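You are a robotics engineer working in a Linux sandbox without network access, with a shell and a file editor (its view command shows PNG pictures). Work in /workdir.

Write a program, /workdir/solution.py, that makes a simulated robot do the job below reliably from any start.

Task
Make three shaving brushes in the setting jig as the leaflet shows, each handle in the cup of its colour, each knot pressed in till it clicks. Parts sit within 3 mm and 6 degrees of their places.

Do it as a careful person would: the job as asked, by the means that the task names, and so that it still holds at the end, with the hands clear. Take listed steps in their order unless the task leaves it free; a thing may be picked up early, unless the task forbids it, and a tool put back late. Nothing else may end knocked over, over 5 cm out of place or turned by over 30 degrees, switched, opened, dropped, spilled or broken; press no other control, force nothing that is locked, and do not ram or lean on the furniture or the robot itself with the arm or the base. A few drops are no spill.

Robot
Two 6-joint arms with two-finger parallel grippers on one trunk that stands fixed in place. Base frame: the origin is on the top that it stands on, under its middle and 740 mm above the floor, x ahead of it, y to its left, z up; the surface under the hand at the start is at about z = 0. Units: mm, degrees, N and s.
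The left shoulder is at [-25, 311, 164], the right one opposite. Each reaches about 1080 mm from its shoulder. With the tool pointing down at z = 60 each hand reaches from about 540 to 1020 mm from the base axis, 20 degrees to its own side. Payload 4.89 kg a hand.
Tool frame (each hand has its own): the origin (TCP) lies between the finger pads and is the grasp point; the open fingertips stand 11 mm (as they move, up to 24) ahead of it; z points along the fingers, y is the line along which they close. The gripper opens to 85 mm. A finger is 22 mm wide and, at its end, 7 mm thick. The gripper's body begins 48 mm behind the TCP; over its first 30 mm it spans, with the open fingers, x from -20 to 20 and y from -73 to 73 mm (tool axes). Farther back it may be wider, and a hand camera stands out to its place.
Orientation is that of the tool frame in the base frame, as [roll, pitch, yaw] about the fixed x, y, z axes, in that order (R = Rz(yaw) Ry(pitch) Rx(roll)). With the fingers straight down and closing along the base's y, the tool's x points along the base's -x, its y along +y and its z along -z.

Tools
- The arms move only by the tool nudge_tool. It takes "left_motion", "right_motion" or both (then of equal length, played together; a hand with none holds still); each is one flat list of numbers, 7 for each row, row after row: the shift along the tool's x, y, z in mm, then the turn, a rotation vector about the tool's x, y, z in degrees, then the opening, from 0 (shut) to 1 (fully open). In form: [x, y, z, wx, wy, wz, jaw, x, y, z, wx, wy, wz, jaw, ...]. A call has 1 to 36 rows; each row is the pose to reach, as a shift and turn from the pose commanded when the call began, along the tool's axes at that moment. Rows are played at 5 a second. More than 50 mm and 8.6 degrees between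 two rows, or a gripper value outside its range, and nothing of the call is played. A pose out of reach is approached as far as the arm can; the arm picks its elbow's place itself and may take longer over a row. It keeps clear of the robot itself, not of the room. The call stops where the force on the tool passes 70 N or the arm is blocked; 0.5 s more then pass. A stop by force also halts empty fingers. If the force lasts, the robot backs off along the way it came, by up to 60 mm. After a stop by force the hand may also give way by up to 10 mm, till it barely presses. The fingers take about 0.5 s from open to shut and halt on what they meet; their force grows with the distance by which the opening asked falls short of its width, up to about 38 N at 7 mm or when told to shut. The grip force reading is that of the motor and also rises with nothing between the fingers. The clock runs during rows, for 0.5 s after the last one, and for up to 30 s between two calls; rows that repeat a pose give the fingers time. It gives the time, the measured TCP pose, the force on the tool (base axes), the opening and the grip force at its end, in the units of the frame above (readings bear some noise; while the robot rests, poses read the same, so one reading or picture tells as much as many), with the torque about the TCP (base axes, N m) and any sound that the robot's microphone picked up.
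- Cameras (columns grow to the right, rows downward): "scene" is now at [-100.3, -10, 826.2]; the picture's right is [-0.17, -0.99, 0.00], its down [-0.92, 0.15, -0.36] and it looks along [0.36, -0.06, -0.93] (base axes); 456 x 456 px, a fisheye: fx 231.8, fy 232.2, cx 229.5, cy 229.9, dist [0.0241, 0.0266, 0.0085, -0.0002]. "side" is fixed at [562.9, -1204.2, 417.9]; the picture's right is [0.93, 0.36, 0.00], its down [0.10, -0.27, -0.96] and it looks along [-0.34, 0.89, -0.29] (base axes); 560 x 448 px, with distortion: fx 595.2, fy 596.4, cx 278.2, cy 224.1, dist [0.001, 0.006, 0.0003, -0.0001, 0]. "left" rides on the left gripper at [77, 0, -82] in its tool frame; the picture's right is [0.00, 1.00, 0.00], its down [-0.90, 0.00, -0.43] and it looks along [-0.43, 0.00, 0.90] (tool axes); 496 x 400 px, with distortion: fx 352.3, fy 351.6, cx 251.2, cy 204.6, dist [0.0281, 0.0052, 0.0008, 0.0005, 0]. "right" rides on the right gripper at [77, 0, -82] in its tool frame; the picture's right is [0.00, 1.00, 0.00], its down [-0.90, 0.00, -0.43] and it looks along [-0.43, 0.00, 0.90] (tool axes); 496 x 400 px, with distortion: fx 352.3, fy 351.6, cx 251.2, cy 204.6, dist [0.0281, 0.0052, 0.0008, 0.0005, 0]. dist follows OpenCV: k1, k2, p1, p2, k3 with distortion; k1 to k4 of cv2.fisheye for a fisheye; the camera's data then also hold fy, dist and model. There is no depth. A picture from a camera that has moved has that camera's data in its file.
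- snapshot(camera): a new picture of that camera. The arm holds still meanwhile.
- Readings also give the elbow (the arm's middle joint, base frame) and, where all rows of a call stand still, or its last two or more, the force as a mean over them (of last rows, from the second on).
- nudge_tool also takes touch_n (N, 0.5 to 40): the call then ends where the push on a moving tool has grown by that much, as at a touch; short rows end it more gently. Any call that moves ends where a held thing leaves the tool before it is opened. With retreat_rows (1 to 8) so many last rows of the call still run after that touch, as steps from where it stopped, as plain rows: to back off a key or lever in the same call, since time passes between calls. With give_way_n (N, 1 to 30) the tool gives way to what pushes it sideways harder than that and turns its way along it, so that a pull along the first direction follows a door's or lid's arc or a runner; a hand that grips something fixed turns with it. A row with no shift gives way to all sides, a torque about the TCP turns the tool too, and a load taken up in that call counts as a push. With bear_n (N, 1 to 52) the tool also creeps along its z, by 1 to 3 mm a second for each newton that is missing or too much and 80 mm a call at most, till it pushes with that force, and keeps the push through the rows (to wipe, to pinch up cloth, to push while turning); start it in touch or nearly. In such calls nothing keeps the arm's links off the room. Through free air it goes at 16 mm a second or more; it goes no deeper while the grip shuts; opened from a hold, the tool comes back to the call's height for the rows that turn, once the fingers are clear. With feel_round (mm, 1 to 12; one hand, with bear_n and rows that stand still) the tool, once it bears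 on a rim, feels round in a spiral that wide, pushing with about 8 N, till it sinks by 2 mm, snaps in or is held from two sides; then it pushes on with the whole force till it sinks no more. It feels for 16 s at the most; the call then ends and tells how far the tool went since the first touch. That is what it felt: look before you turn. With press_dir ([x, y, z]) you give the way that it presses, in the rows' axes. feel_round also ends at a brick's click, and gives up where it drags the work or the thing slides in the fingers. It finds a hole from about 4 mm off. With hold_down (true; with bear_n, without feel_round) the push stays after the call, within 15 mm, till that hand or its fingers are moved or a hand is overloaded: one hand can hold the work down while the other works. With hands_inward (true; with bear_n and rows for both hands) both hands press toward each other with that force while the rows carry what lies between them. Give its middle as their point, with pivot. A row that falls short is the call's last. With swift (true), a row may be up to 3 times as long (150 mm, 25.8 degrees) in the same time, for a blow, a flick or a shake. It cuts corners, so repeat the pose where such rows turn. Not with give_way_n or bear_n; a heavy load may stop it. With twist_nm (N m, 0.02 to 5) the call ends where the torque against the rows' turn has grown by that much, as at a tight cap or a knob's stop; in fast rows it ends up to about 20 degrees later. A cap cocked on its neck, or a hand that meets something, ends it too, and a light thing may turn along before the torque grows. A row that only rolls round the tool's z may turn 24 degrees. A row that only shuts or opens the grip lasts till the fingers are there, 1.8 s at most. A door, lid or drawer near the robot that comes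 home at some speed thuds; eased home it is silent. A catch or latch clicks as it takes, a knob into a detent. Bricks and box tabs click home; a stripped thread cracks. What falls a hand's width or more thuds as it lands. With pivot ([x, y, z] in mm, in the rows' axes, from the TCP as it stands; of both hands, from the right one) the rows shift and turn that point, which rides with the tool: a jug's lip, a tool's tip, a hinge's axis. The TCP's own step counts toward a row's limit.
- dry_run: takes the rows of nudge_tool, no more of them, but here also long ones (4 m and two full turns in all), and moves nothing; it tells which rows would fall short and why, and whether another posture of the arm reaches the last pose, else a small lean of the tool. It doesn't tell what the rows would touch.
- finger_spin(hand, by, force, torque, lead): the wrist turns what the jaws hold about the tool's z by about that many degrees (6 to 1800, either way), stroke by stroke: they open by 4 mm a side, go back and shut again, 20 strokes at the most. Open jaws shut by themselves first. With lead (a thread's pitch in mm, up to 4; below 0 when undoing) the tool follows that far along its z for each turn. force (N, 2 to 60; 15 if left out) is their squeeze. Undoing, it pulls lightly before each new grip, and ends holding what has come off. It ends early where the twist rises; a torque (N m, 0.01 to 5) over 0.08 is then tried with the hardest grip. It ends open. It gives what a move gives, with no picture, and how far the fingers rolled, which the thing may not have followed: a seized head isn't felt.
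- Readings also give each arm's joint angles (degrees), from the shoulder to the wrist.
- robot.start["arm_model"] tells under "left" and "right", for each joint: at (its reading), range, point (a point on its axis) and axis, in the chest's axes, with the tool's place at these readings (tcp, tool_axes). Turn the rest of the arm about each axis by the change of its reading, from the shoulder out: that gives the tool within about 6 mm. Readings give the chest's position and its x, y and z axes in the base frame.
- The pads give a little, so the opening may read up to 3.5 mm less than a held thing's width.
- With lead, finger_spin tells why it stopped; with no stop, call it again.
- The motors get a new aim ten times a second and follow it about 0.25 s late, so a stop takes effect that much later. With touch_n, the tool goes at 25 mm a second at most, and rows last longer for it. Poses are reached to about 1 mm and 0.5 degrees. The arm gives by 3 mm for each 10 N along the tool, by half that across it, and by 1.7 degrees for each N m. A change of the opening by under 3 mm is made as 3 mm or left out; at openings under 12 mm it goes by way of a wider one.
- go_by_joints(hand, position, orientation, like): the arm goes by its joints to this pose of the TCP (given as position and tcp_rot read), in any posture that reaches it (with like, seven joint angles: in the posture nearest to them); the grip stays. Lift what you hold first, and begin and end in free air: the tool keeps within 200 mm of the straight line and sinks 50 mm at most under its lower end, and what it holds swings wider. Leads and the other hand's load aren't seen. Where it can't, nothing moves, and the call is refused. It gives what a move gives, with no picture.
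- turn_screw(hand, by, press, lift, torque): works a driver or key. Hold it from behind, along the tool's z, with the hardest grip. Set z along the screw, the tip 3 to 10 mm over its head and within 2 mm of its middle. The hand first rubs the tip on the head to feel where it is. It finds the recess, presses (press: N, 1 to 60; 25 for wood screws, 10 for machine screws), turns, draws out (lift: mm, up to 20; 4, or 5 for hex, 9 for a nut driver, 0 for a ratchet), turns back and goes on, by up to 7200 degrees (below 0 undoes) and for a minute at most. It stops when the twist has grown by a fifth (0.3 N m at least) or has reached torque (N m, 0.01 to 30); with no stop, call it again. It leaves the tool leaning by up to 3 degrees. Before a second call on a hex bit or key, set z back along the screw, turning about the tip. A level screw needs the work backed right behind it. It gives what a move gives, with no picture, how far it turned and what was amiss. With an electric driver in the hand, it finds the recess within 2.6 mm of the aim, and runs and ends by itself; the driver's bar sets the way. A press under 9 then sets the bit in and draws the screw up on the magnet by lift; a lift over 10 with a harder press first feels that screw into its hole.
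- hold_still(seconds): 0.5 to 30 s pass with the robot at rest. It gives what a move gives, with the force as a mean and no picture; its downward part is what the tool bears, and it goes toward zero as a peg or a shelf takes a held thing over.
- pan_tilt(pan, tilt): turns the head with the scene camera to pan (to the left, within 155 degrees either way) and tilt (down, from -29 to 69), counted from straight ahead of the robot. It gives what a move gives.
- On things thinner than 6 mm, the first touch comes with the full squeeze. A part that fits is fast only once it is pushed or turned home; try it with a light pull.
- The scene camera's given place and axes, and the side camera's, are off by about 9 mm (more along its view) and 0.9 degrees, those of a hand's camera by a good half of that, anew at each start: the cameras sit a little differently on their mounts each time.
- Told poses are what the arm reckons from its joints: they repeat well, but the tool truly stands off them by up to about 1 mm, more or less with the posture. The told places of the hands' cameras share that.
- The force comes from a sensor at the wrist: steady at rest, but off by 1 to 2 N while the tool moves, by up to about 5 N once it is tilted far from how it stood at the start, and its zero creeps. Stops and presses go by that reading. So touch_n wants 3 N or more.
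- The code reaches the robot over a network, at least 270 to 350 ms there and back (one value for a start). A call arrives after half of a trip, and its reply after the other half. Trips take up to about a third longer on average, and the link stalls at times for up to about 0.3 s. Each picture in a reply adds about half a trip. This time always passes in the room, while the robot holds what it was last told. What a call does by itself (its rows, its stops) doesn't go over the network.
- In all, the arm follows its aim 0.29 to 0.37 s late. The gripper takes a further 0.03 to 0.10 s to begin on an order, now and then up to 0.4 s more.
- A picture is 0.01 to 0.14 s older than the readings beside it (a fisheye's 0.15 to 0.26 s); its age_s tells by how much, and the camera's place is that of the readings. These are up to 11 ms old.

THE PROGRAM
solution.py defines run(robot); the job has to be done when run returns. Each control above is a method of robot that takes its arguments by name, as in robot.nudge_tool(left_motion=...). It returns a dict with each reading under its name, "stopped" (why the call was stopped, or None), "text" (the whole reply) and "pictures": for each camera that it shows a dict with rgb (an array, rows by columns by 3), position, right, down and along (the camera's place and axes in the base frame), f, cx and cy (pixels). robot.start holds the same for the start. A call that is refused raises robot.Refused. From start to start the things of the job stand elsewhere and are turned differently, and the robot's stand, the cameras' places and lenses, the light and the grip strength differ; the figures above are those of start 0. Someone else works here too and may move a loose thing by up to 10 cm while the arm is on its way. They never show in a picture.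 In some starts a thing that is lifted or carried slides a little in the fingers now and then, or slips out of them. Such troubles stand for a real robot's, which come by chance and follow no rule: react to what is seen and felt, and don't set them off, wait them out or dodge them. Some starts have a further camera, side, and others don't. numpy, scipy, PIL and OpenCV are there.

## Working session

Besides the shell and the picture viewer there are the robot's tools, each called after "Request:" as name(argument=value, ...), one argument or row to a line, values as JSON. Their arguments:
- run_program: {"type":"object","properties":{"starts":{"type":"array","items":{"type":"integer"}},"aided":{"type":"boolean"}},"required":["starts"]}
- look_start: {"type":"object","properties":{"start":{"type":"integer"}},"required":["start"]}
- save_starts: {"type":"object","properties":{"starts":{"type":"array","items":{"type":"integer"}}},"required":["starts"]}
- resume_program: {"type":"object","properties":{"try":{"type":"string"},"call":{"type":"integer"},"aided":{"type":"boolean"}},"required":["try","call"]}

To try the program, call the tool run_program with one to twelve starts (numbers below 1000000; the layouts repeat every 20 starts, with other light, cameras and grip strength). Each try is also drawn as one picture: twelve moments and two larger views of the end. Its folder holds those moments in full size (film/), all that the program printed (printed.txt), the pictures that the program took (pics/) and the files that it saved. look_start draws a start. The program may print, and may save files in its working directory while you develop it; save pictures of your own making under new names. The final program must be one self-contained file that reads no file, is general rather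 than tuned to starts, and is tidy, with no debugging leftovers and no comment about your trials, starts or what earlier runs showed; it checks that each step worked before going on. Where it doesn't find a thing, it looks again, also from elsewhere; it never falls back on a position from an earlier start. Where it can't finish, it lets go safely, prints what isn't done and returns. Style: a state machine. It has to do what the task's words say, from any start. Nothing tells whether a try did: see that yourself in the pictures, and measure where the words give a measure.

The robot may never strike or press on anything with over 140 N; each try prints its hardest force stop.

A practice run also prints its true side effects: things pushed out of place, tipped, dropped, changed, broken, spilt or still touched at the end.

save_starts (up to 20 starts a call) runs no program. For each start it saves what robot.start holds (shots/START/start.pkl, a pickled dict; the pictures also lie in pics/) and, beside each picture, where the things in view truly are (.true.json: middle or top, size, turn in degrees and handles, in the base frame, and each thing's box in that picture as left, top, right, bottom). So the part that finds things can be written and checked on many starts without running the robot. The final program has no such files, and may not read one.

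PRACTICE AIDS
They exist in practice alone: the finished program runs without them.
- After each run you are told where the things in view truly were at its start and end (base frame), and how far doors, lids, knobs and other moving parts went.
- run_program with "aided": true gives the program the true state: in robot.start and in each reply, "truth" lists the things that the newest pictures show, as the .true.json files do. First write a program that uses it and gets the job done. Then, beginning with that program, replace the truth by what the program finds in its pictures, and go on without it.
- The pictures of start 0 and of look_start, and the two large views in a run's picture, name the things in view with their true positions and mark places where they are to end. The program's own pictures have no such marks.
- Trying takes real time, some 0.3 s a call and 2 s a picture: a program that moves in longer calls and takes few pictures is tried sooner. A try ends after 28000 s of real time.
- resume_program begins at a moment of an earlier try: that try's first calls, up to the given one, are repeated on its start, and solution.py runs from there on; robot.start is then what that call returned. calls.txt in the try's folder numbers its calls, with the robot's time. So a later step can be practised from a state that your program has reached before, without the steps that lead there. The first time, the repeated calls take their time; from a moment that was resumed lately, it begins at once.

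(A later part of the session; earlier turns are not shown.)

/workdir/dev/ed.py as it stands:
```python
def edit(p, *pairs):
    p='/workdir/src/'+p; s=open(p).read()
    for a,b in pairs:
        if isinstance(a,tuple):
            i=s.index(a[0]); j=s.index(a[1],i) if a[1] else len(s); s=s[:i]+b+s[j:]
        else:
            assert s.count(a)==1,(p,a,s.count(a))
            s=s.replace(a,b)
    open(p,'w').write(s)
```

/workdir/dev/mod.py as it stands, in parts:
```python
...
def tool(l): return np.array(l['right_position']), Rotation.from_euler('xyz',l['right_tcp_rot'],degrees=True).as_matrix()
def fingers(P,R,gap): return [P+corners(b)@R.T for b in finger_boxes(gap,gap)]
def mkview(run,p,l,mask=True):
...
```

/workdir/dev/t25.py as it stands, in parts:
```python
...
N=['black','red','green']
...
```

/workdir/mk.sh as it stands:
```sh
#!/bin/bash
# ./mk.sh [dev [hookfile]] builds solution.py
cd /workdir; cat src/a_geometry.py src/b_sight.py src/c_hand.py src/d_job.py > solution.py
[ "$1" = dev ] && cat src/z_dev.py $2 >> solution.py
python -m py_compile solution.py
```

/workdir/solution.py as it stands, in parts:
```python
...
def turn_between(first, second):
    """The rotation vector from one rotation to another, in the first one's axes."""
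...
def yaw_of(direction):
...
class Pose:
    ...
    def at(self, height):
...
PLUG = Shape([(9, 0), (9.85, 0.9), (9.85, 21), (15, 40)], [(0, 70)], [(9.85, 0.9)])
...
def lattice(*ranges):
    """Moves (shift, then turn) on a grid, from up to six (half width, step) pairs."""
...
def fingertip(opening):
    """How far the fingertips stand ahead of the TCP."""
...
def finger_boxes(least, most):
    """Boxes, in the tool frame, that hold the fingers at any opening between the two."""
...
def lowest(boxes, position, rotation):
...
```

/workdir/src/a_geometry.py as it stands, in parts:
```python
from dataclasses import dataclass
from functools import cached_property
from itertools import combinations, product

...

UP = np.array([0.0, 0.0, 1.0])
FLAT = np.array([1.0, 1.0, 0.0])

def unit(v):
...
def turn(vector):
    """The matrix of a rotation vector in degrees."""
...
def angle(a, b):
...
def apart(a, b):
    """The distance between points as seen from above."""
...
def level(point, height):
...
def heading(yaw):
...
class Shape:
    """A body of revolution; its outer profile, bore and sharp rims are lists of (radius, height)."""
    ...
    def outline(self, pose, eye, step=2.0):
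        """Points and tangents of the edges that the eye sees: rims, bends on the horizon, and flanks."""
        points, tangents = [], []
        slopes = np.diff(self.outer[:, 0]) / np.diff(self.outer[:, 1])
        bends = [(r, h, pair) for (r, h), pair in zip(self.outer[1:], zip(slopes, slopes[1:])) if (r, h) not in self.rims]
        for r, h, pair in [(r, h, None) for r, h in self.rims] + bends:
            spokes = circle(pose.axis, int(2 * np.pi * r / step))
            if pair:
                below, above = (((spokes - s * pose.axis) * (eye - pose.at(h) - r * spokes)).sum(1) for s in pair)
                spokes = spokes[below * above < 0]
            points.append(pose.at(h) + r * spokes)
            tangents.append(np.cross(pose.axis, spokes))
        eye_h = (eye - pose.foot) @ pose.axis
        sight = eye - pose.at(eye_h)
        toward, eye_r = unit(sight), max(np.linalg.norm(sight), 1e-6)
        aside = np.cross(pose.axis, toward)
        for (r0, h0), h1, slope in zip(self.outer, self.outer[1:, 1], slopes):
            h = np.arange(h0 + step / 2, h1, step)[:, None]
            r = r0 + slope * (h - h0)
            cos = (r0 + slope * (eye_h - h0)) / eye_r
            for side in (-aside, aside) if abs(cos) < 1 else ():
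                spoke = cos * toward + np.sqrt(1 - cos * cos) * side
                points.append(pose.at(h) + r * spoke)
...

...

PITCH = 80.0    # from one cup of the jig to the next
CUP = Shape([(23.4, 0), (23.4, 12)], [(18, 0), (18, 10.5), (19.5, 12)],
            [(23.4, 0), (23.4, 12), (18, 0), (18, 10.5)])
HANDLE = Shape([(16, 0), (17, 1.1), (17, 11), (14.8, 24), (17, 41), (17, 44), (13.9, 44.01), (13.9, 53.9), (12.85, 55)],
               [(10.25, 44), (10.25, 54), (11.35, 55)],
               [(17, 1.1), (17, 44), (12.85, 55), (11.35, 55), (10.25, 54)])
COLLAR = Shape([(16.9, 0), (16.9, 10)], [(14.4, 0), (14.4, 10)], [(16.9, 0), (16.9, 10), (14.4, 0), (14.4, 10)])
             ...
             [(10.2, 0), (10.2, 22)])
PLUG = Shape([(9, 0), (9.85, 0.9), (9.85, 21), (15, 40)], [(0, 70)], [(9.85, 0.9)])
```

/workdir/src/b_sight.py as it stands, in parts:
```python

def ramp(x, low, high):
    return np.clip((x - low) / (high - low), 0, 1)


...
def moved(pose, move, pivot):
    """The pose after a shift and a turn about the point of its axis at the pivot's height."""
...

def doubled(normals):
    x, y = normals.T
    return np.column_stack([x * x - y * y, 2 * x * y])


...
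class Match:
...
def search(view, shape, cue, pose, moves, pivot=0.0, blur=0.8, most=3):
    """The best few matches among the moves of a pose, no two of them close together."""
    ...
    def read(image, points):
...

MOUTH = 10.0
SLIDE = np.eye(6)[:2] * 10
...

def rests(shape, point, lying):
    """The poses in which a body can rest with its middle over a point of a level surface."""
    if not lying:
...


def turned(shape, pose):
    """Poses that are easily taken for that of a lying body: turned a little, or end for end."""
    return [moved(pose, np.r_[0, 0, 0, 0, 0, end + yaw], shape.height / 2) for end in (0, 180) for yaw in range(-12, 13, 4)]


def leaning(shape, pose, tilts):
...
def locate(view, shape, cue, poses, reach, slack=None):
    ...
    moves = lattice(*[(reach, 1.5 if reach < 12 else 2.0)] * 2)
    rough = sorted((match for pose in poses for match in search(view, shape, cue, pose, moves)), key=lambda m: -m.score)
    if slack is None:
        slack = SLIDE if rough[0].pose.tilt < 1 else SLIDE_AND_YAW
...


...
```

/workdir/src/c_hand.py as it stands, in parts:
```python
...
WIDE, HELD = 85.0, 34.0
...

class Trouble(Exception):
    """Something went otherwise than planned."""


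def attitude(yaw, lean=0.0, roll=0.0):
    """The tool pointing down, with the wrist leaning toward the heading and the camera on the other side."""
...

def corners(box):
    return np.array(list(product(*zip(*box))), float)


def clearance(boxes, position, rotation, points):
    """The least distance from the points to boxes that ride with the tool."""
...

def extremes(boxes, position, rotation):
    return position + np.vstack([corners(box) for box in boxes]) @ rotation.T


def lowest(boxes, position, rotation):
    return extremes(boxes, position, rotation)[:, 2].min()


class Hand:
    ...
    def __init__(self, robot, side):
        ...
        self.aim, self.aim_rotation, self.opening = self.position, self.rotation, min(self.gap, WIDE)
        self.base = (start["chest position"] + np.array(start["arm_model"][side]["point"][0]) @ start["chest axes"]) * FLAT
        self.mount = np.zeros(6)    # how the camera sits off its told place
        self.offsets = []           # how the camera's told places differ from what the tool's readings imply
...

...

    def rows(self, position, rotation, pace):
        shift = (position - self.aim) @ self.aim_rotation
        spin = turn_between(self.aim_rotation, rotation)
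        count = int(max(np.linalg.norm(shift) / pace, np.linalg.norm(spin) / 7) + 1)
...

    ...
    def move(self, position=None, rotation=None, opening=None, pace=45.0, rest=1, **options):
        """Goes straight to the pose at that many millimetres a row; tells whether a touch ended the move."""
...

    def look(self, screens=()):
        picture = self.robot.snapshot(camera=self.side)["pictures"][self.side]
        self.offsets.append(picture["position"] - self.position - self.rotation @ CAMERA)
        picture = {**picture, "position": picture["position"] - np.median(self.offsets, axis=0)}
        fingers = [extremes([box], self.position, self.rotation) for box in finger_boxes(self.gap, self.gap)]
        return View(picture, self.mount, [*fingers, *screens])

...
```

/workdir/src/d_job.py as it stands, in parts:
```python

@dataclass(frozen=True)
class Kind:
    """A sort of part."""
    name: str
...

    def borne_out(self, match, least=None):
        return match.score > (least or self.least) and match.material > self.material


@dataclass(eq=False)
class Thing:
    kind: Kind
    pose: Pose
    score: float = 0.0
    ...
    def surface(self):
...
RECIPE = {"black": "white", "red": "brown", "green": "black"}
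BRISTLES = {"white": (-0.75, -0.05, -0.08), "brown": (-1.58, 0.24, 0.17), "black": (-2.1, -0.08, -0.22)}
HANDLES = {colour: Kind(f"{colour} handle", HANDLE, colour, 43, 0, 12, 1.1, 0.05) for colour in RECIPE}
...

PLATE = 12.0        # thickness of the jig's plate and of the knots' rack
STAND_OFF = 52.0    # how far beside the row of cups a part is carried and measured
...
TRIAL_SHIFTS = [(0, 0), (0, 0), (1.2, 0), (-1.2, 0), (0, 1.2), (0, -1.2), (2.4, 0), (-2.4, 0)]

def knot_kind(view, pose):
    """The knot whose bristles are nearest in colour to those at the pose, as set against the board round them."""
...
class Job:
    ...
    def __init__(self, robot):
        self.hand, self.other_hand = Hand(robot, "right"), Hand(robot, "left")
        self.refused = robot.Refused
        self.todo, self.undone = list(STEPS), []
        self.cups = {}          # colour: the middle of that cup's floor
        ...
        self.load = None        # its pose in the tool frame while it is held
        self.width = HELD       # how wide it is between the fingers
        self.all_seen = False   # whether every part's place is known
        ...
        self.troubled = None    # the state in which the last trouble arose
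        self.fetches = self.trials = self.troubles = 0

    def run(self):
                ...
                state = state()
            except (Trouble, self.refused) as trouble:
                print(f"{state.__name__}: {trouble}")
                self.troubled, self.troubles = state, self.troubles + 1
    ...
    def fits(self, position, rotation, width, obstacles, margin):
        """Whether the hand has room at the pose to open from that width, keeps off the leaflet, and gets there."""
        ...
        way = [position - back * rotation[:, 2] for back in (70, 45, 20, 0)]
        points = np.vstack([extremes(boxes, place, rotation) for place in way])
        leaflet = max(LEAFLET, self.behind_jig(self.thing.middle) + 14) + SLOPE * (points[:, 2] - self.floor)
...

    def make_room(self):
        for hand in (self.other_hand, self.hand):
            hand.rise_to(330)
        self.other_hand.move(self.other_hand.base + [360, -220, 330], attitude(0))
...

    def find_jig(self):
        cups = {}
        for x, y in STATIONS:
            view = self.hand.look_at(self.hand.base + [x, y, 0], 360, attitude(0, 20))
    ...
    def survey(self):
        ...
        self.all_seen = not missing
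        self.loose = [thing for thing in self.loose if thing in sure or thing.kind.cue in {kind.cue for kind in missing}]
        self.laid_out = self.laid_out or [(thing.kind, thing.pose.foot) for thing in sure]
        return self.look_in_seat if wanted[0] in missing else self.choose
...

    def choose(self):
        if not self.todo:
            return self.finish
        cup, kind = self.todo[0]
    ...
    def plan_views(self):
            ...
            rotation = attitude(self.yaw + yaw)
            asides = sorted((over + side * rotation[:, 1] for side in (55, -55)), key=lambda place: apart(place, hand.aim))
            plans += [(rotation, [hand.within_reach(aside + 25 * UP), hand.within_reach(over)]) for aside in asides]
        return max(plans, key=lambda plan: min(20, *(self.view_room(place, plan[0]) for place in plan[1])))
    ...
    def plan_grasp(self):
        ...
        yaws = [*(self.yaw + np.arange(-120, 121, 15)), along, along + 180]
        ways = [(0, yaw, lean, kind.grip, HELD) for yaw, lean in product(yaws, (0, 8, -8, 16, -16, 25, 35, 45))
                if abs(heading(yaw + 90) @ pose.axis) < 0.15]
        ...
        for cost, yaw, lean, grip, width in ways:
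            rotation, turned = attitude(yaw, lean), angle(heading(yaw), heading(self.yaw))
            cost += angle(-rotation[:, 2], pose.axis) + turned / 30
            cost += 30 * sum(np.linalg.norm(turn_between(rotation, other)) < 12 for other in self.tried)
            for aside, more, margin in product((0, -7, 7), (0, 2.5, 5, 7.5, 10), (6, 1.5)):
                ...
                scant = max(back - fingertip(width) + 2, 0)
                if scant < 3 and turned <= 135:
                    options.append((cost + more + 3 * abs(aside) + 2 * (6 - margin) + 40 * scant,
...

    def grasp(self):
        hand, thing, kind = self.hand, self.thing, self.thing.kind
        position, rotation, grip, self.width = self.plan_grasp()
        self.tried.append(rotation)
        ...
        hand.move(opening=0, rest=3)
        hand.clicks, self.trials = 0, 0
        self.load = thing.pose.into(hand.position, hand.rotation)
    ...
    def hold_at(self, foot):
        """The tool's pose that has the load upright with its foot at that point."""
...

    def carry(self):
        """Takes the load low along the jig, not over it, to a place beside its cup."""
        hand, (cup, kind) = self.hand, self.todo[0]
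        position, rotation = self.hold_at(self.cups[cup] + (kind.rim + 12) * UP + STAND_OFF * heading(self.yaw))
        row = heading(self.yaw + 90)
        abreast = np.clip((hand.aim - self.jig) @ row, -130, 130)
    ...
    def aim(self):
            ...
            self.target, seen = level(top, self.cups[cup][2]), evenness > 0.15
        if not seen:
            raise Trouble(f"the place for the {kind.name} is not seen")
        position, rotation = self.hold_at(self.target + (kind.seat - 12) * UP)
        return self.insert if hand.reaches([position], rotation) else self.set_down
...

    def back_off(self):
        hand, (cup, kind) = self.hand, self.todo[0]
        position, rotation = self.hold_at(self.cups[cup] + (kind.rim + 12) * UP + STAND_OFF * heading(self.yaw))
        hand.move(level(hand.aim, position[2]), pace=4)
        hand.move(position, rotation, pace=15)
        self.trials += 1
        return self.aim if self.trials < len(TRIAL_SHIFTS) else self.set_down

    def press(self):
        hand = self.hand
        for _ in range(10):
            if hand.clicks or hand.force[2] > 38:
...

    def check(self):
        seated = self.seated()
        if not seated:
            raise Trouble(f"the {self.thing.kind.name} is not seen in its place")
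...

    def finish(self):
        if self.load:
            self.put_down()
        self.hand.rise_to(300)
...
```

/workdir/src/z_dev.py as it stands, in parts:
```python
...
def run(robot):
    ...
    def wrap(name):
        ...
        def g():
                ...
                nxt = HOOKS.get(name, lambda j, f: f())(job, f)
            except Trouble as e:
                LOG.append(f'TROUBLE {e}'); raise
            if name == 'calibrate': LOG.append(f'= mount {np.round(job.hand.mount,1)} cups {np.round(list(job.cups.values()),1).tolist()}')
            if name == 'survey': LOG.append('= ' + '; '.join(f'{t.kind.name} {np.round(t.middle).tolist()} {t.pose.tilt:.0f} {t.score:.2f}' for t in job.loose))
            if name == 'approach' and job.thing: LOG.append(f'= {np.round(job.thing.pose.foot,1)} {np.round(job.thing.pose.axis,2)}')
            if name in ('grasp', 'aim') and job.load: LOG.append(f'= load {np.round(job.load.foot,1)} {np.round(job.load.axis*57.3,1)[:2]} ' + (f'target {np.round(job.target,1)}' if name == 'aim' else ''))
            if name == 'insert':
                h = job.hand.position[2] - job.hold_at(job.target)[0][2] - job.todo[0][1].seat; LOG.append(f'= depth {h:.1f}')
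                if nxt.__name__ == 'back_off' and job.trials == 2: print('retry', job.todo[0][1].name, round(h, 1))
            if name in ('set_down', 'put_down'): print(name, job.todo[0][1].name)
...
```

View /workdir/v/a.png

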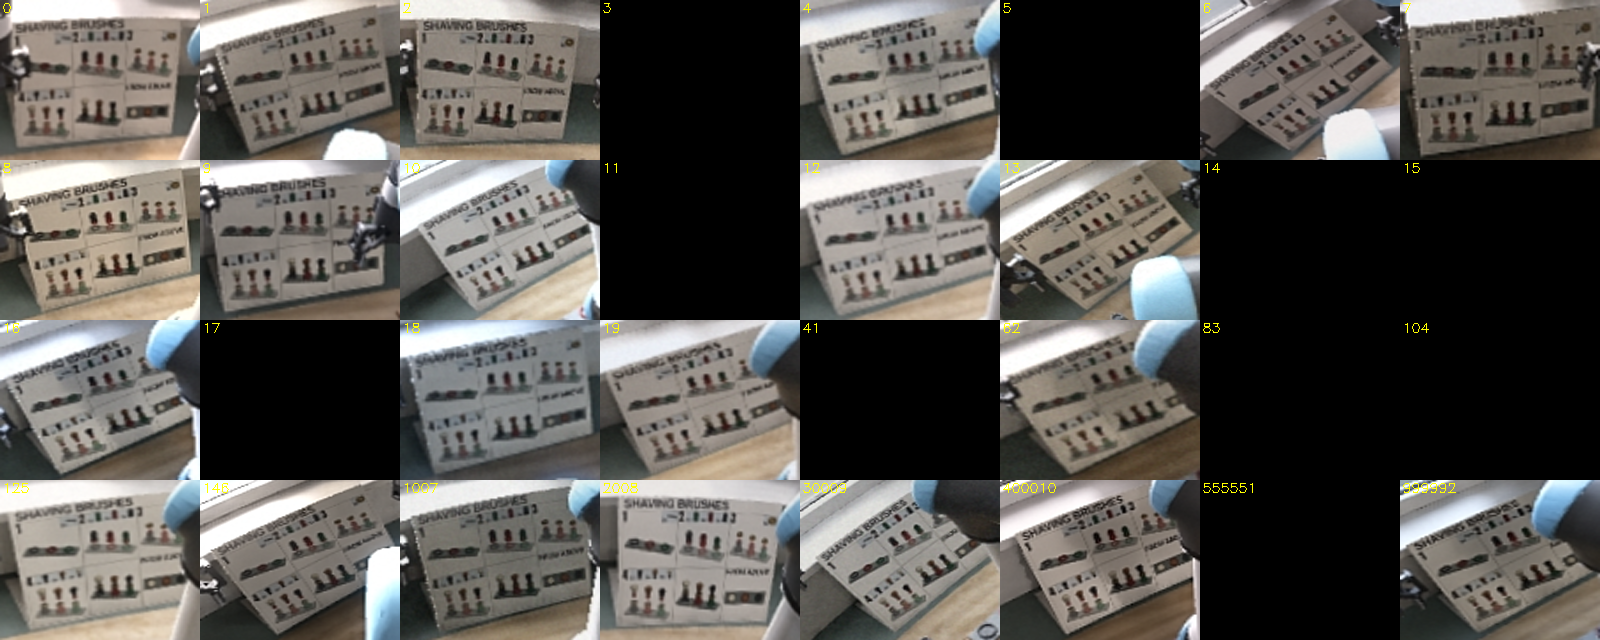

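```bash
cd /workdir/dev && python - <<'E'
from ed import edit
edit('a_geometry.py',
("from dataclasses import dataclass\n", '''"""Makes three shaving brushes in the setting jig, with the right arm and the camera on its hand.

Parts and cups are found by matching their outlines and colours in the pictures. Each part is fetched, measured in the
fingers together with its seat, lowered by touch and then checked by sight; a knot is pressed till its click is heard.
Units are mm, degrees and N. The file has four sections: geometry, sight, the hand, and the job's state machine.
"""
from dataclasses import dataclass
'''),
("UP = np.array([0.0, 0.0, 1.0])\n", "# ====================================================================== geometry\n\nUP = np.array([0.0, 0.0, 1.0])\n"),
("""        bends = [(r, h, pair) for (r, h), pair in zip(self.outer[1:], zip(slopes, slopes[1:])) if (r, h) not in self.rims]
""","""        bends = [(r, h, pair) for (r, h), pair in zip(self.outer[1:], pairwise(slopes)) if (r, h) not in self.rims]
"""),
("from itertools import combinations, product","from itertools import combinations, pairwise, product"),
("""HANDLE = Shape([(16, 0), (17, 1.1), (17, 11), (14.8, 24), (17, 41), (17, 44), (13.9, 44.01), (13.9, 53.9), (12.85, 55)],
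""","""HANDLE = Shape([(16, 0), (17, 1.1), (17, 11), (14.8, 24), (17, 41), (17, 44),
                (13.9, 44.01), (13.9, 53.9), (12.85, 55)],
"""),
("PITCH = 80.0    # from one cup of the jig to the next\n","PITCH = 80.0    # from one cup of the jig to the next\nMOUTH = 10.0    # the height of a cup's mouth over its floor\n"),
("""PLUG = Shape([(9, 0), (9.85, 0.9), (9.85, 21), (15, 40)], [(0, 70)], [(9.85, 0.9)])""",
 """PLUG = Shape([(9, 0), (9.85, 0.9), (9.85, 21), (15, 40)], [(0, 70)], [(9.85, 0.9)])    # a knot below the fingers"""),
)
edit('b_sight.py',
("\n\ndef ramp(x, low, high):", '''

# ====================================================================== sight

# A move is a shift and a rotation vector. A slack's rows are the moves that a fit may make, at their likely sizes.
FREE = np.eye(6) * 10
SHIFT, SLIDE, SLIDE_AND_YAW = FREE[:3], FREE[:2], FREE[[0, 1, 5]]


def ramp(x, low, high):'''),
(("MOUTH = 10.0","def rests("),""),
("""    return [moved(pose, np.r_[0, 0, 0, 0, 0, end + yaw], shape.height / 2) for end in (0, 180) for yaw in range(-12, 13, 4)]
""","""    return [moved(pose, np.r_[0, 0, 0, 0, 0, end + yaw], shape.height / 2)
            for end in (0, 180) for yaw in range(-12, 13, 4)]
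"""),
("""    rough = sorted((match for pose in poses for match in search(view, shape, cue, pose, moves)), key=lambda m: -m.score)
""","""    rough = [match for pose in poses for match in search(view, shape, cue, pose, moves)]
    rough.sort(key=lambda match: -match.score)
"""),
("def doubled(normals):\n",'def doubled(normals):\n    """Directions with their angles doubled, so that opposite ones are equal."""\n'),
)
edit('c_hand.py',
(("\n\nDOWN =","class Trouble"),'''

# ====================================================================== the hand

DOWN = np.diag([-1.0, 1.0, -1.0])               # the tool's axes with the fingers straight down
CAMERA = np.array([77.0, 0.0, -82.0])           # the camera's place in the tool frame
SIGHT = unit(np.array([-0.43, 0.0, 0.9]))       # the way it looks
WIDE = 85.0                                     # the full opening
# Boxes in the tool frame that hold the gripper's body, the camera and the wrist.
BODY = [((-20, -73, -78), (20, 73, -48)), ((45, -25, -112), (102, 25, -70)),
        ((-62, -35, -118), (-20, 35, -72)), ((-45, -45, -170), (45, 45, -78)), ((-65, -65, -310), (65, 65, -170))]


'''),
("""        self.base = (start["chest position"] + np.array(start["arm_model"][side]["point"][0]) @ start["chest axes"]) * FLAT
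""","""        shoulder = np.array(start["arm_model"][side]["point"][0])
        self.base = level(start["chest position"] + shoulder @ start["chest axes"], 0)
"""),
("""def corners(box):
    return np.array(list(product(*zip(*box))), float)


""",""),
("""def extremes(boxes, position, rotation):
    return position + np.vstack([corners(box) for box in boxes]) @ rotation.T
""","""def corners(boxes, position, rotation):
    return position + np.array([corner for box in boxes for corner in product(*zip(*box))]) @ rotation.T
"""),
("    return extremes(boxes, position, rotation)[:, 2].min()","    return corners(boxes, position, rotation)[:, 2].min()"),
("[extremes([box], self.position","[corners([box], self.position"),
("""    def rows(self, position, rotation, pace):
""","""    def rows(self, position, rotation, pace):
        \"\"\"The rows of a straight move from the present aim to the pose.\"\"\"
"""),
("""    def look(self, screens=()):
""","""    def look(self, screens=()):
        \"\"\"Takes a picture, with the fingers and the given screens masked out.\"\"\"
"""),
)
edit('d_job.py',
(("\n\n@dataclass(frozen=True)","    def borne_out"),'''

# ====================================================================== the job

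@dataclass(frozen=True)
class Kind:
    """A sort of part."""
    name: str
    shape: Shape
    cue: str
    grip: float         # where on its axis it is gripped
    seat: float         # how high over the cup's floor its foot comes to sit
    rim: float          # the height of the rim that its foot has to pass
    least: float        # the lowest score of a true match, seen from close by
    material: float     # the least of its material that a true match shows

'''),
("class Thing:\n",'class Thing:\n    """A part, where it was last seen."""\n'),
(("PLATE = 12.0","def knot_kind"),'''GIRTH = 34.0            # how wide each part is where it is gripped
PLATE = 12.0            # thickness of the jig's plate and of the knots' rack
STAND_OFF = 52.0        # how far beside the row of cups a part is carried and measured
LEAFLET = 200.0         # how far behind the row of cups the leaflet rises over the board's level
SLOPE = 0.72            # how far it leans back for each millimetre of height
FAIR, SURE = 1.2, 1.5   # scores of matches seen from afar
# Points to look at in a search of the bench, counted from the arm's base.
STATIONS = [(285, 0), (285, 230), (285, -230), (300, 115), (300, -115),
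            (270, 345), (270, -345), (200, 480), (200, -480)]
# Views of the cups: how far ahead of and beside their middle, how far off, and the tool's yaw, lean and roll.
CUP_VIEWS = [(0, 0, 250, 0, 25, 0), (0, 0, 190, 70, 0, 0), (0, 0, 250, 0, 10, 20), (50, -60, 180, 0, 0, 0),
             (-20, 0, 170, 0, 0, 0), (50, 60, 180, 0, 0, 0), (0, 0, 250, 0, 10, -20), (0, 0, 190, -70, 0, 0)]
# Attempts at fitting a part: how far along the jig the place of measuring is moved, and how the aim is varied.
ATTEMPTS = [(0, 0, 0), (15, 0, 0), (-15, 1.2, 0), (0, -1.2, 0), (0, 0, 1.2), (0, 0, -1.2), (0, 2.4, 0), (0, -2.4, 0)]


'''),
("BRISTLES = {","# Lightness, redness and yellowness of the bristles against the board.\nBRISTLES = {"),
("        self.refused = robot.Refused\n",""),
("self.width = HELD       #","self.width = GIRTH      #"),
("kind.grip, HELD)","kind.grip, GIRTH)"),
("        self.fetches = self.trials = self.troubles = 0\n","        self.fetches = self.attempt = self.troubles = 0\n"),
("            except (Trouble, self.refused) as trouble:\n","            except Exception as trouble:    # also a refused call, or a picture that makes no sense\n"),
("np.vstack([extremes(boxes","np.vstack([corners(boxes"),
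("hand.clicks, self.trials = 0, 0","hand.clicks, self.attempt = 0, 0"),
("""        self.loose = [thing for thing in self.loose if thing in sure or thing.kind.cue in {kind.cue for kind in missing}]
""","""        sought = {kind.cue for kind in missing}
        self.loose = [thing for thing in self.loose if thing in sure or thing.kind.cue in sought]
"""),
("""            asides = sorted((over + side * rotation[:, 1] for side in (55, -55)), key=lambda place: apart(place, hand.aim))
""","""            asides = [over + side * rotation[:, 1] for side in (55, -55)]
            asides.sort(key=lambda place: apart(place, hand.aim))
"""),
("""    def carry(self):
        \"\"\"Takes the load low along the jig, not over it, to a place beside its cup.\"\"\"
        hand, (cup, kind) = self.hand, self.todo[0]
        position, rotation = self.hold_at(self.cups[cup] + (kind.rim + 12) * UP + STAND_OFF * heading(self.yaw))
""","""    def stand_off(self):
        \"\"\"The tool's pose that has the load beside its cup, a little higher than the rim that it has to pass.\"\"\"
        cup, kind = self.todo[0]
        offset = [STAND_OFF, ATTEMPTS[self.attempt][0], kind.rim + 12]
        return self.hold_at(self.cups[cup] + turn(self.yaw * UP) @ offset)

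    def carry(self):
        \"\"\"Takes the load low along the jig, not over it, to a place beside its cup.\"\"\"
        hand, (position, rotation) = self.hand, self.stand_off()
"""),
("""        if not seen:
            raise Trouble(f"the place for the {kind.name} is not seen")
""","""        if not seen:
            return self.back_off
"""),
("""        hand, (cup, kind) = self.hand, self.todo[0]
        shift = turn(self.yaw * UP) @ [*TRIAL_SHIFTS[self.trials], 0]
""","""        hand, kind = self.hand, self.thing.kind
        shift = turn(self.yaw * UP) @ [*ATTEMPTS[self.attempt][1:], 0]
"""),
(("    def back_off(self):","    def press(self):"),'''    def back_off(self):
        """Draws the load back for another attempt; after the last one it is set down and taken anew."""
        self.attempt = (self.attempt + 1) % len(ATTEMPTS)
        position, rotation = self.stand_off()
        self.hand.move(level(self.hand.aim, position[2]), pace=4)
        self.hand.move(position, rotation, pace=15)
        return self.aim if self.attempt else self.set_down

'''),
("    def press(self):\n",'    def press(self):\n        """Pushes the knot down in short steps till it clicks, or till the force is more than a click takes."""\n'),
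("    def make_room(self):\n",'    def make_room(self):\n        """Lifts both hands, and parks the one that is not needed."""\n'),
("    def find_jig(self):\n",'    def find_jig(self):\n        """Looks over the bench, from one station after another, until the three cups are seen."""\n'),
("    def choose(self):\n",'    def choose(self):\n        """Picks the part for the next step; gives a brush up if its part has been fetched too often in vain."""\n'),
("    def grasp(self):\n",'    def grasp(self):\n        """Takes the part; one that is not held squarely is set down to be taken anew."""\n'),
("    def finish(self):\n",'    def finish(self):\n        """Leaves the hand empty and clear of the work."""\n'),
("    def check(self):\n",'    def check(self):\n        """Makes sure by sight that the part which was let go sits in its place."""\n'),
("""            rotation, turned = attitude(yaw, lean), angle(heading(yaw), heading(self.yaw))
            cost += angle(-rotation[:, 2], pose.axis) + turned / 30
""","""            rotation, twist = attitude(yaw, lean), angle(heading(yaw), heading(self.yaw))
            cost += angle(-rotation[:, 2], pose.axis) + twist / 30
"""),
("scant < 3 and turned <= 135","scant < 3 and twist <= 135"),
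)
edit('z_dev.py',
("job.trials == 2","job.attempt == 2"),
("""            except Trouble as e:
                LOG.append(f'TROUBLE {e}'); raise
""","""            except Trouble as e:
                LOG.append(f'TROUBLE {e}'); raise
            except Exception as e:
                LOG.append('EXC ' + traceback.format_exc()); print('EXC', traceback.format_exc()[-500:]); raise
"""),
("if name == 'aim' else ''))","if name == 'aim' and job.target is not None else ''))"),
)
E
sed -i 's/\[P+corners(b)@R.T for b in/[corners([b],P,R) for b in/' mod.py
cd /workdir; ./mk.sh; awk 'length>120{print FILENAME": "FNR": "length}' solution.py; python -m pyflakes solution.py 2>&1 | head; python -m pycodestyle --max-line-length=120 solution.py 2>&1 | head -5
python - <<'E'
import re,ast
s=open('/workdir/solution.py').read()
t=ast.parse(s)
names=set()
for n in ast.walk(t):
    if isinstance(n,(ast.FunctionDef,ast.ClassDef)): names.add(n.name)
    if isinstance(n,ast.Name) and isinstance(n.ctx,ast.Store): names.add(n.id)
    if isinstance(n,ast.Attribute) and isinstance(n.ctx,ast.Store): names.add(n.attr)
print([n for n in names if len(re.findall(r'\b'+n+r'\b',s))<2])
# unused locals
for f in ast.walk(t):
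    if isinstance(f,ast.FunctionDef):
        st={n.id for n in ast.walk(f) if isinstance(n,ast.Name) and isinstance(n.ctx,ast.Store)}|{a.arg for a in f.args.args}
        ld={n.id for n in ast.walk(f) if isinstance(n,ast.Name) and isinstance(n.ctx,ast.Load)}
        if st-ld-{'_','self'}: print(f.name,st-ld)
E
python --version
```

```text
solution.py: 969: 122
solution.py: 1091: 121
python3.13: No module named pyflakes
python3.13: No module named pycodestyle
[]
Python 3.13.15
```

```bash
cd /workdir; sed -n '969p;1091p' solution.py; sed -n 955,975p solution.py
```

```text
            ways += [(100, along + end, lean, 10, 2 * kind.shape.outer[1, 0]) for end, lean in product((0, 180), (0, 20))]
            shape, moves, slack = PLUG, lattice((0, 1), (1.5, 1.5), (1.5, 1.5), (15, 1.5), (9, 1.5)), [0.7, 0.7, 1, 6, 4]
        return self.grasp if thing.kind == kind and np.linalg.norm(thing.middle - before) < 6 else self.choose

    def plan_grasp(self):
        """The tool's pose, the place of the grip on the part's axis, and the part's width there.

        The fingers close across the part, with the tool as nearly along its axis as there is room for.
        A part that lies against something is taken near its foot, or by its ends.
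        """
        pose, kind, obstacles = self.thing.pose, self.thing.kind, self.obstacles()
        support, along = self.thing.surface[:, 2].min(), yaw_of(pose.axis)
        yaws = [*(self.yaw + np.arange(-120, 121, 15)), along, along + 180]
        ways = [(0, yaw, lean, kind.grip, GIRTH) for yaw, lean in product(yaws, (0, 8, -8, 16, -16, 25, 35, 45))
                if abs(heading(yaw + 90) @ pose.axis) < 0.15]
        if pose.tilt > 60:
            ways += [(100, along + end, lean, 10, 2 * kind.shape.outer[1, 0]) for end, lean in product((0, 180), (0, 20))]
            ways += [(150, along + side, lean, kind.shape.height / 2, kind.shape.height)
                     for side, lean in product((-90, 90), (0, -15, 20))]
        options = []
        for cost, yaw, lean, grip, width in ways:
            rotation, twist = attitude(yaw, lean), angle(heading(yaw), heading(self.yaw))
            cost += angle(-rotation[:, 2], pose.axis) + twist / 30
```

```bash
cd /workdir/dev && python - <<'E'
from ed import edit
edit('d_job.py',
(("    def plan_grasp(self):","    def grasp(self):"),'''    def grips(self):
        """The ways to take the part in work: a cost, the tool's rotation, the place on its axis, and its width there.

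        The fingers close across the part, best with the tool along its axis. A part that lies against something can
        also be taken near its foot, or by its ends.
        """
        pose, kind, shape = self.thing.pose, self.thing.kind, self.thing.kind.shape
        along = yaw_of(pose.axis)
        yaws = [*(self.yaw + np.arange(-120, 121, 15)), along, along + 180]
        ways = [(0, yaw, lean, kind.grip, GIRTH) for yaw, lean in product(yaws, (0, 8, -8, 16, -16, 25, 35, 45))
                if abs(heading(yaw + 90) @ pose.axis) < 0.15]
        if pose.tilt > 60:
            ways += [(100, along + end, lean, 10, 2 * shape.outer[1, 0]) for end, lean in product((0, 180), (0, 20))]
            ways += [(150, along + side, lean, shape.height / 2, shape.height)
                     for side, lean in product((-90, 90), (0, -15, 20))]
        for cost, yaw, lean, grip, width in ways:
            rotation, twist = attitude(yaw, lean), angle(heading(yaw), heading(self.yaw))
            cost += angle(-rotation[:, 2], pose.axis) + twist / 30
            cost += 30 * sum(np.linalg.norm(turn_between(rotation, other)) < 12 for other in self.tried)
            if twist <= 135:
                yield cost, rotation, grip, width

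    def plan_grasp(self):
        """The best grip that there is room for, with the fingers as deep and as near its middle as they can be."""
        obstacles, support = self.obstacles(), self.thing.surface[:, 2].min()
        options = []
        for (cost, rotation, grip, width), aside in product(self.grips(), (0, -7, 7)):
            point = self.thing.pose.at(grip) + aside * rotation[:, 0]
            sunk = support + 1.5 - lowest(finger_boxes(width, width), point, rotation)
            for more, margin in product((0, 2.5, 5, 7.5, 10), (6, 1.5)):
                back = max(sunk / -rotation[2, 2], 0) + more
                scant = max(back - fingertip(width) + 2, 0)
                if scant < 3:
                    options.append((cost + more + 3 * abs(aside) + 2 * (6 - margin) + 40 * scant,
                                    point - back * rotation[:, 2], rotation, grip, width, margin))
        for _, position, rotation, grip, width, margin in sorted(options, key=lambda option: option[0]):
            if self.fits(position, rotation, width, obstacles, margin):
                return position, rotation, grip, width
        raise Trouble(f"there is no room to take the {self.thing.kind.name}")

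'''),
("""            shape, moves, slack = PLUG, lattice((0, 1), (1.5, 1.5), (1.5, 1.5), (15, 1.5), (9, 1.5)), [0.7, 0.7, 1, 6, 4]
""","""            shape, slack = PLUG, [0.7, 0.7, 1, 6, 4]
            moves = lattice((0, 1), (1.5, 1.5), (1.5, 1.5), (15, 1.5), (9, 1.5))
"""))
E
python t41.py; cd ..; ./mk.sh; awk 'length>120{print FILENAME": "FNR": "length}' solution.py; ./mk.sh dev dev/hook_drop2.py
```

```text
(array([ 362.14, -299.29,   43.43]), array([[-0.91, -0.  , -0.42],
       [-0.  ,  1.  , -0.  ],
       [ 0.42,  0.  , -0.91]]), 5, 34.0)
```

Request:
run_program(
  starts=[9,4,6,8,13,15,17,19],
  aided=true,
)

```text
start 9: the program ran to its end; ended at 619 s after 385 calls; force stops 0; side effects: none; picture: runs/018_start9/film.png
truly, at the start (base frame, mm): black handle middle [390.0, -180.0, 37.0], turned -90.0 degrees; brass collar middle [250.0, -105.0, 14.0], turned -90.0 degrees; red handle middle [250.0, -180.0, 37.0], turned -90.0 degrees; brass collar middle [320.0, -105.0, 14.0], turned -90.0 degrees; green handle middle [320.0, -180.0, 37.0], turned -90.0 degrees; brass collar middle [390.0, -105.0, 14.0], turned -90.0 degrees; white bristle knot middle [320.0, -595.0, 42.0], turned -90.0 degrees; brown bristle knot middle [390.0, -595.0, 42.0], turned -90.0 degrees; black bristle knot middle [250.0, -595.0, 42.0], turned -90.0 degrees; setting jig middle [310.0, -380.0, 21.0], turned -90.0 degrees; shaving brush kit board middle [335.0, -380.0, 11.0], turned -90.0 degrees; leaflet middle [617.0, -376.0, 133.0], turned -90.0 degrees
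truly, at the end (base frame, mm): black handle middle [309.0, -300.0, 49.0], turned -90.0 degrees; brass collar middle [309.0, -460.0, 70.0], turned -90.0 degrees; red handle middle [310.0, -380.0, 49.0], turned -90.0 degrees; brass collar middle [309.0, -380.0, 70.0], turned -88.0 degrees; green handle middle [309.0, -460.0, 49.0], turned -97.0 degrees; brass collar middle [309.0, -299.0, 70.0], turned -95.0 degrees; white bristle knot middle [309.0, -300.0, 98.0], turned -91.0 degrees; brown bristle knot middle [310.0, -380.0, 98.0], turned -90.0 degrees; black bristle knot middle [309.0, -460.0, 98.0], turned -90.0 degrees; setting jig middle [310.0, -380.0, 21.0], turned -90.0 degrees; shaving brush kit board middle [335.0, -380.0, 11.0], turned -90.0 degrees; leaflet middle [617.0, -376.0, 133.0], turned -90.0 degrees
DROP red handle carry 2
carry: the held thing left the tool
DROP collar lateral 1
insert: the held thing left the tool
DROP white knot lateral 0
insert: the held thing left the tool

start 4: the program ran to its end; ended at 669 s after 408 calls; force stops 0; side effects: none; picture: runs/018_start4/film.png
truly, at the start (base frame, mm): black handle middle [390.0, -180.0, 37.0], turned -90.0 degrees; brass collar middle [250.0, -105.0, 14.0], turned -90.0 degrees; red handle middle [250.0, -180.0, 37.0], turned -90.0 degrees; brass collar middle [320.0, -105.0, 14.0], turned -90.0 degrees; green handle middle [320.0, -180.0, 37.0], turned -90.0 degrees; brass collar middle [390.0, -105.0, 14.0], turned -90.0 degrees; white bristle knot middle [320.0, -595.0, 42.0], turned -90.0 degrees; brown bristle knot middle [390.0, -595.0, 42.0], turned -90.0 degrees; black bristle knot middle [250.0, -595.0, 42.0], turned -90.0 degrees; blue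 work t-shirt middle [107.0, -1003.0, 44.0], its own corners (two of the hem, then the upper outer ends) [[116.0, -1097.0, 3.0], [89.0, -993.0, 2.0], [236.0, -1084.0, 12.0], [48.0, -1072.0, 1.0]], the middle of its top edge [140.0, -893.0, 5.0], 12% lying open; leaflet middle [613.0, -359.0, 133.0], turned -89.0 degrees
truly, at the end (base frame, mm): black handle middle [309.0, -300.0, 49.0], turned -90.0 degrees; brass collar middle [309.0, -460.0, 70.0], turned -104.0 degrees; red handle middle [310.0, -380.0, 49.0], turned -90.0 degrees; brass collar middle [310.0, -380.0, 70.0], turned -90.0 degrees; green handle middle [309.0, -460.0, 49.0], turned -91.0 degrees; brass collar middle [309.0, -300.0, 70.0], turned -90.0 degrees; white bristle knot middle [309.0, -300.0, 98.0], turned -90.0 degrees; brown bristle knot middle [310.0, -380.0, 98.0], turned -105.0 degrees; black bristle knot middle [309.0, -460.0, 98.0], turned -90.0 degrees; setting jig middle [310.0, -380.0, 21.0], turned -90.0 degrees; shaving brush kit board middle [335.0, -380.0, 11.0], turned -90.0 degrees; leaflet middle [613.0, -359.0, 133.0], turned -89.0 degrees
DROP red handle lateral 0
insert: the held thing left the tool
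DROP collar lateral 1
insert: the held thing left the tool
DROP brown knot lateral 2
insert: the held thing left the tool
set_down brown knot

start 6: the program ran to its end; ended at 735 s after 438 calls; force stops 0; side effects: none; picture: runs/018_start6/film.png
truly, at the start (base frame, mm): black handle middle [390.0, -180.0, 37.0], turned -90.0 degrees; brass collar middle [250.0, -105.0, 14.0], turned -90.0 degrees; red handle middle [250.0, -180.0, 37.0], turned -90.0 degrees; brass collar middle [320.0, -105.0, 14.0], turned -90.0 degrees; green handle middle [320.0, -180.0, 37.0], turned -90.0 degrees; brass collar middle [390.0, -105.0, 14.0], turned -90.0 degrees; white bristle knot middle [320.0, -595.0, 42.0], turned -90.0 degrees; brown bristle knot middle [390.0, -595.0, 42.0], turned -90.0 degrees; black bristle knot middle [250.0, -595.0, 42.0], turned -90.0 degrees; setting jig middle [310.0, -380.0, 21.0], turned -90.0 degrees; shaving brush kit board middle [335.0, -380.0, 11.0], turned -90.0 degrees; leaflet middle [612.0, -384.0, 133.0], turned -90.0 degrees
truly, at the end (base frame, mm): black handle middle [310.0, -300.0, 49.0], turned -90.0 degrees; brass collar middle [309.0, -380.0, 70.0], turned -89.0 degrees; red handle middle [309.0, -381.0, 49.0], turned -92.0 degrees; brass collar middle [309.0, -461.0, 70.0], turned -85.0 degrees; green handle middle [310.0, -461.0, 49.0], turned -90.0 degrees; brass collar middle [310.0, -300.0, 70.0], turned -89.0 degrees; white bristle knot middle [310.0, -300.0, 98.0], turned -173.0 degrees; brown bristle knot middle [309.0, -381.0, 98.0], turned -90.0 degrees; black bristle knot middle [310.0, -461.0, 98.0], turned -90.0 degrees; setting jig middle [310.0, -380.0, 21.0], turned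 -90.0 degrees; shaving brush kit board middle [335.0, -380.0, 11.0], turned -90.0 degrees; leaflet middle [612.0, -384.0, 133.0], turned -90.0 degrees
DROP red handle descent 0
insert: the held thing left the tool
DROP collar lateral 1
insert: the held thing left the tool
DROP white knot lateral 1
insert: the held thing left the tool
set_down white knot

start 8: the program ran to its end; ended at 688 s after 405 calls; force stops 0; side effects: none; picture: runs/018_start8/film.png
truly, at the start (base frame, mm): black handle middle [390.0, -180.0, 37.0], turned -90.0 degrees; brass collar middle [250.0, -105.0, 14.0], turned -90.0 degrees; red handle middle [250.0, -180.0, 37.0], turned -90.0 degrees; brass collar middle [320.0, -105.0, 14.0], turned -90.0 degrees; green handle middle [320.0, -180.0, 37.0], turned -90.0 degrees; brass collar middle [390.0, -105.0, 14.0], turned -90.0 degrees; white bristle knot middle [320.0, -595.0, 42.0], turned -90.0 degrees; brown bristle knot middle [390.0, -595.0, 42.0], turned -90.0 degrees; black bristle knot middle [250.0, -595.0, 42.0], turned -90.0 degrees; leaflet middle [605.0, -382.0, 133.0], turned -89.0 degrees; blue work t-shirt middle [107.0, -1003.0, 44.0], its own corners (two of the hem, then the upper outer ends) [[116.0, -1097.0, 3.0], [89.0, -993.0, 2.0], [236.0, -1084.0, 12.0], [48.0, -1072.0, 1.0]], the middle of its top edge [140.0, -893.0, 5.0], 12% lying open; setting jig middle [310.0, -380.0, 21.0], turned -90.0 degrees; shaving brush kit board middle [335.0, -380.0, 11.0], turned -90.0 degrees
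truly, at the end (base frame, mm): black handle middle [310.0, -300.0, 49.0], turned -90.0 degrees; brass collar middle [310.0, -461.0, 70.0], turned -89.0 degrees; red handle middle [309.0, -380.0, 49.0], turned -90.0 degrees; brass collar middle [309.0, -380.0, 70.0], turned -83.0 degrees; green handle middle [310.0, -461.0, 49.0], turned -90.0 degrees; brass collar middle [309.0, -300.0, 70.0], turned -89.0 degrees; white bristle knot middle [310.0, -300.0, 98.0], turned -90.0 degrees; brown bristle knot middle [309.0, -380.0, 98.0], turned -86.0 degrees; black bristle knot middle [310.0, -461.0, 98.0], turned 5.0 degrees; setting jig middle [310.0, -380.0, 21.0], turned -90.0 degrees; shaving brush kit board middle [335.0, -380.0, 11.0], turned -90.0 degrees; leaflet middle [605.0, -382.0, 133.0], turned -89.0 degrees
DROP green handle descent 3
insert: the held thing left the tool
DROP collar carry 4
carry: the held thing left the tool
DROP black knot lateral 0
insert: the held thing left the tool
set_down black knot

start 13: the program ran to its end; ended at 805 s after 497 calls; force stops 0; side effects: none; picture: runs/018_start13/film.png
truly, at the start (base frame, mm): black handle middle [390.0, -180.0, 37.0], turned -90.0 degrees; brass collar middle [250.0, -105.0, 14.0], turned -90.0 degrees; red handle middle [250.0, -180.0, 37.0], turned -90.0 degrees; brass collar middle [320.0, -105.0, 14.0], turned -90.0 degrees; green handle middle [320.0, -180.0, 37.0], turned -90.0 degrees; brass collar middle [390.0, -105.0, 14.0], turned -90.0 degrees; white bristle knot middle [320.0, -595.0, 42.0], turned -90.0 degrees; brown bristle knot middle [390.0, -595.0, 42.0], turned -90.0 degrees; black bristle knot middle [250.0, -595.0, 42.0], turned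 -90.0 degrees; setting jig middle [310.0, -380.0, 21.0], turned -90.0 degrees; shaving brush kit board middle [335.0, -380.0, 11.0], turned -90.0 degrees; leaflet middle [612.0, -361.0, 133.0], turned -88.0 degrees
truly, at the end (base frame, mm): black handle middle [309.0, -300.0, 49.0], turned -90.0 degrees; brass collar middle [310.0, -460.0, 70.0], turned -84.0 degrees; red handle middle [309.0, -380.0, 49.0], turned -44.0 degrees; brass collar middle [309.0, -380.0, 70.0], turned -90.0 degrees; green handle middle [310.0, -460.0, 49.0], turned -89.0 degrees; brass collar middle [309.0, -301.0, 70.0], turned -90.0 degrees; white bristle knot middle [309.0, -300.0, 98.0], turned -132.0 degrees; brown bristle knot middle [309.0, -380.0, 98.0], turned -90.0 degrees; black bristle knot middle [310.0, -460.0, 98.0], turned -90.0 degrees; setting jig middle [310.0, -380.0, 21.0], turned -90.0 degrees; shaving brush kit board middle [335.0, -380.0, 11.0], turned -90.0 degrees; leaflet middle [612.0, -361.0, 133.0], turned -88.0 degrees
DROP red handle lateral 2
insert: the held thing left the tool
grasp: the red handle is not between the fingers
set_down red handle
set_down red handle
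DROP collar descent 2
insert: the held thing left the tool
DROP white knot carry 1
carry: the held thing left the tool
set_down white knot
set_down white knot

start 15: the program ran to its end; ended at 621 s after 381 calls; force stops 0; side effects: none; picture: runs/018_start15/film.png
truly, at the start (base frame, mm): black handle middle [390.0, -180.0, 37.0], turned -90.0 degrees; brass collar middle [250.0, -105.0, 14.0], turned -90.0 degrees; red handle middle [250.0, -180.0, 37.0], turned -90.0 degrees; brass collar middle [320.0, -105.0, 14.0], turned -90.0 degrees; green handle middle [320.0, -180.0, 37.0], turned -90.0 degrees; brass collar middle [390.0, -105.0, 14.0], turned -90.0 degrees; white bristle knot middle [320.0, -595.0, 42.0], turned -90.0 degrees; brown bristle knot middle [390.0, -595.0, 42.0], turned -90.0 degrees; black bristle knot middle [250.0, -595.0, 42.0], turned -90.0 degrees; blue work t-shirt middle [107.0, -1003.0, 44.0], its own corners (two of the hem, then the upper outer ends) [[116.0, -1097.0, 3.0], [89.0, -993.0, 2.0], [236.0, -1084.0, 12.0], [48.0, -1072.0, 1.0]], the middle of its top edge [140.0, -893.0, 5.0], 12% lying open
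truly, at the end (base frame, mm): black handle middle [310.0, -299.0, 49.0], turned -90.0 degrees; brass collar middle [310.0, -460.0, 70.0], turned -86.0 degrees; red handle middle [310.0, -380.0, 49.0], turned -90.0 degrees; brass collar middle [310.0, -299.0, 70.0], turned -90.0 degrees; green handle middle [310.0, -461.0, 49.0], turned -133.0 degrees; brass collar middle [310.0, -380.0, 70.0], turned -90.0 degrees; white bristle knot middle [310.0, -299.0, 98.0], turned -91.0 degrees; brown bristle knot middle [310.0, -380.0, 98.0], turned -89.0 degrees; black bristle knot middle [310.0, -461.0, 98.0], turned -90.0 degrees; setting jig middle [310.0, -380.0, 21.0], turned -90.0 degrees; shaving brush kit board middle [335.0, -380.0, 11.0], turned -90.0 degrees; leaflet middle [608.0, -359.0, 133.0], turned -88.0 degrees
DROP green handle lateral 2
insert: the held thing left the tool
set_down green handle
DROP collar carry 3
carry: the held thing left the tool

start 17: the program ran to its end; ended at 685 s after 404 calls; force stops 0; side effects: none; picture: runs/018_start17/film.png
truly, at the start (base frame, mm): black handle middle [390.0, -180.0, 37.0], turned -90.0 degrees; brass collar middle [250.0, -105.0, 14.0], turned -90.0 degrees; red handle middle [250.0, -180.0, 37.0], turned -90.0 degrees; brass collar middle [320.0, -105.0, 14.0], turned -90.0 degrees; green handle middle [320.0, -180.0, 37.0], turned -90.0 degrees; brass collar middle [390.0, -105.0, 14.0], turned -90.0 degrees; white bristle knot middle [320.0, -595.0, 42.0], turned -90.0 degrees; brown bristle knot middle [390.0, -595.0, 42.0], turned -90.0 degrees; black bristle knot middle [250.0, -595.0, 42.0], turned -90.0 degrees; blue work t-shirt middle [107.0, -1003.0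, 44.0], its own corners (two of the hem, then the upper outer ends) [[116.0, -1097.0, 3.0], [89.0, -993.0, 2.0], [236.0, -1084.0, 12.0], [48.0, -1072.0, 1.0]], the middle of its top edge [140.0, -893.0, 5.0], 12% lying open
truly, at the end (base frame, mm): black handle middle [310.0, -300.0, 49.0], turned -90.0 degrees; brass collar middle [310.0, -460.0, 70.0], turned -83.0 degrees; red handle middle [310.0, -380.0, 49.0], turned -90.0 degrees; brass collar middle [310.0, -300.0, 70.0], turned -90.0 degrees; green handle middle [310.0, -460.0, 49.0], turned -90.0 degrees; brass collar middle [310.0, -380.0, 70.0], turned -89.0 degrees; white bristle knot middle [310.0, -300.0, 98.0], turned -90.0 degrees; brown bristle knot middle [310.0, -380.0, 98.0], turned 2.0 degrees; black bristle knot middle [310.0, -460.0, 98.0], turned -90.0 degrees; setting jig middle [310.0, -380.0, 21.0], turned -90.0 degrees; shaving brush kit board middle [335.0, -380.0, 11.0], turned -90.0 degrees; leaflet middle [600.0, -380.0, 133.0], turned -90.0 degrees
DROP collar lateral 0
insert: the held thing left the tool
set_down collar
DROP brown knot lateral 1
insert: the held thing left the tool
set_down brown knot

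start 19: the program ran to its end; ended at 675 s after 409 calls; force stops 0; side effects: none; picture: runs/018_start19/film.png
truly, at the start (base frame, mm): black handle middle [390.0, -180.0, 37.0], turned -90.0 degrees; brass collar middle [250.0, -105.0, 14.0], turned -90.0 degrees; red handle middle [250.0, -180.0, 37.0], turned -90.0 degrees; brass collar middle [320.0, -105.0, 14.0], turned -90.0 degrees; green handle middle [320.0, -180.0, 37.0], turned -90.0 degrees; brass collar middle [390.0, -105.0, 14.0], turned -90.0 degrees; white bristle knot middle [320.0, -595.0, 42.0], turned -90.0 degrees; brown bristle knot middle [390.0, -595.0, 42.0], turned -90.0 degrees; black bristle knot middle [250.0, -595.0, 42.0], turned -90.0 degrees; blue work t-shirt middle [107.0, -1003.0, 44.0], its own corners (two of the hem, then the upper outer ends) [[116.0, -1097.0, 3.0], [89.0, -993.0, 2.0], [236.0, -1084.0, 12.0], [48.0, -1072.0, 1.0]], the middle of its top edge [140.0, -893.0, 5.0], 12% lying open; leaflet middle [600.0, -380.0, 133.0], turned -90.0 degrees
truly, at the end (base frame, mm): black handle middle [311.0, -300.0, 49.0], turned -90.0 degrees; brass collar middle [309.0, -460.0, 70.0], turned -104.0 degrees; red handle middle [310.0, -381.0, 49.0], turned -90.0 degrees; brass collar middle [309.0, -381.0, 70.0], turned -90.0 degrees; green handle middle [309.0, -460.0, 49.0], turned 172.0 degrees; brass collar middle [310.0, -300.0, 70.0], turned -90.0 degrees; white bristle knot middle [311.0, -300.0, 98.0], turned -90.0 degrees; brown bristle knot middle [310.0, -381.0, 98.0], turned -90.0 degrees; black bristle knot middle [309.0, -460.0, 98.0], turned -90.0 degrees; setting jig middle [310.0, -380.0, 21.0], turned -90.0 degrees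; shaving brush kit board middle [335.0, -380.0, 11.0], turned -90.0 degrees; leaflet middle [600.0, -380.0, 133.0], turned -90.0 degrees
DROP green handle lateral 1
insert: the held thing left the tool
set_down green handle
DROP collar lateral 1
insert: the held thing left the tool
DROP brown knot lateral 0
insert: the held thing left the tool
```

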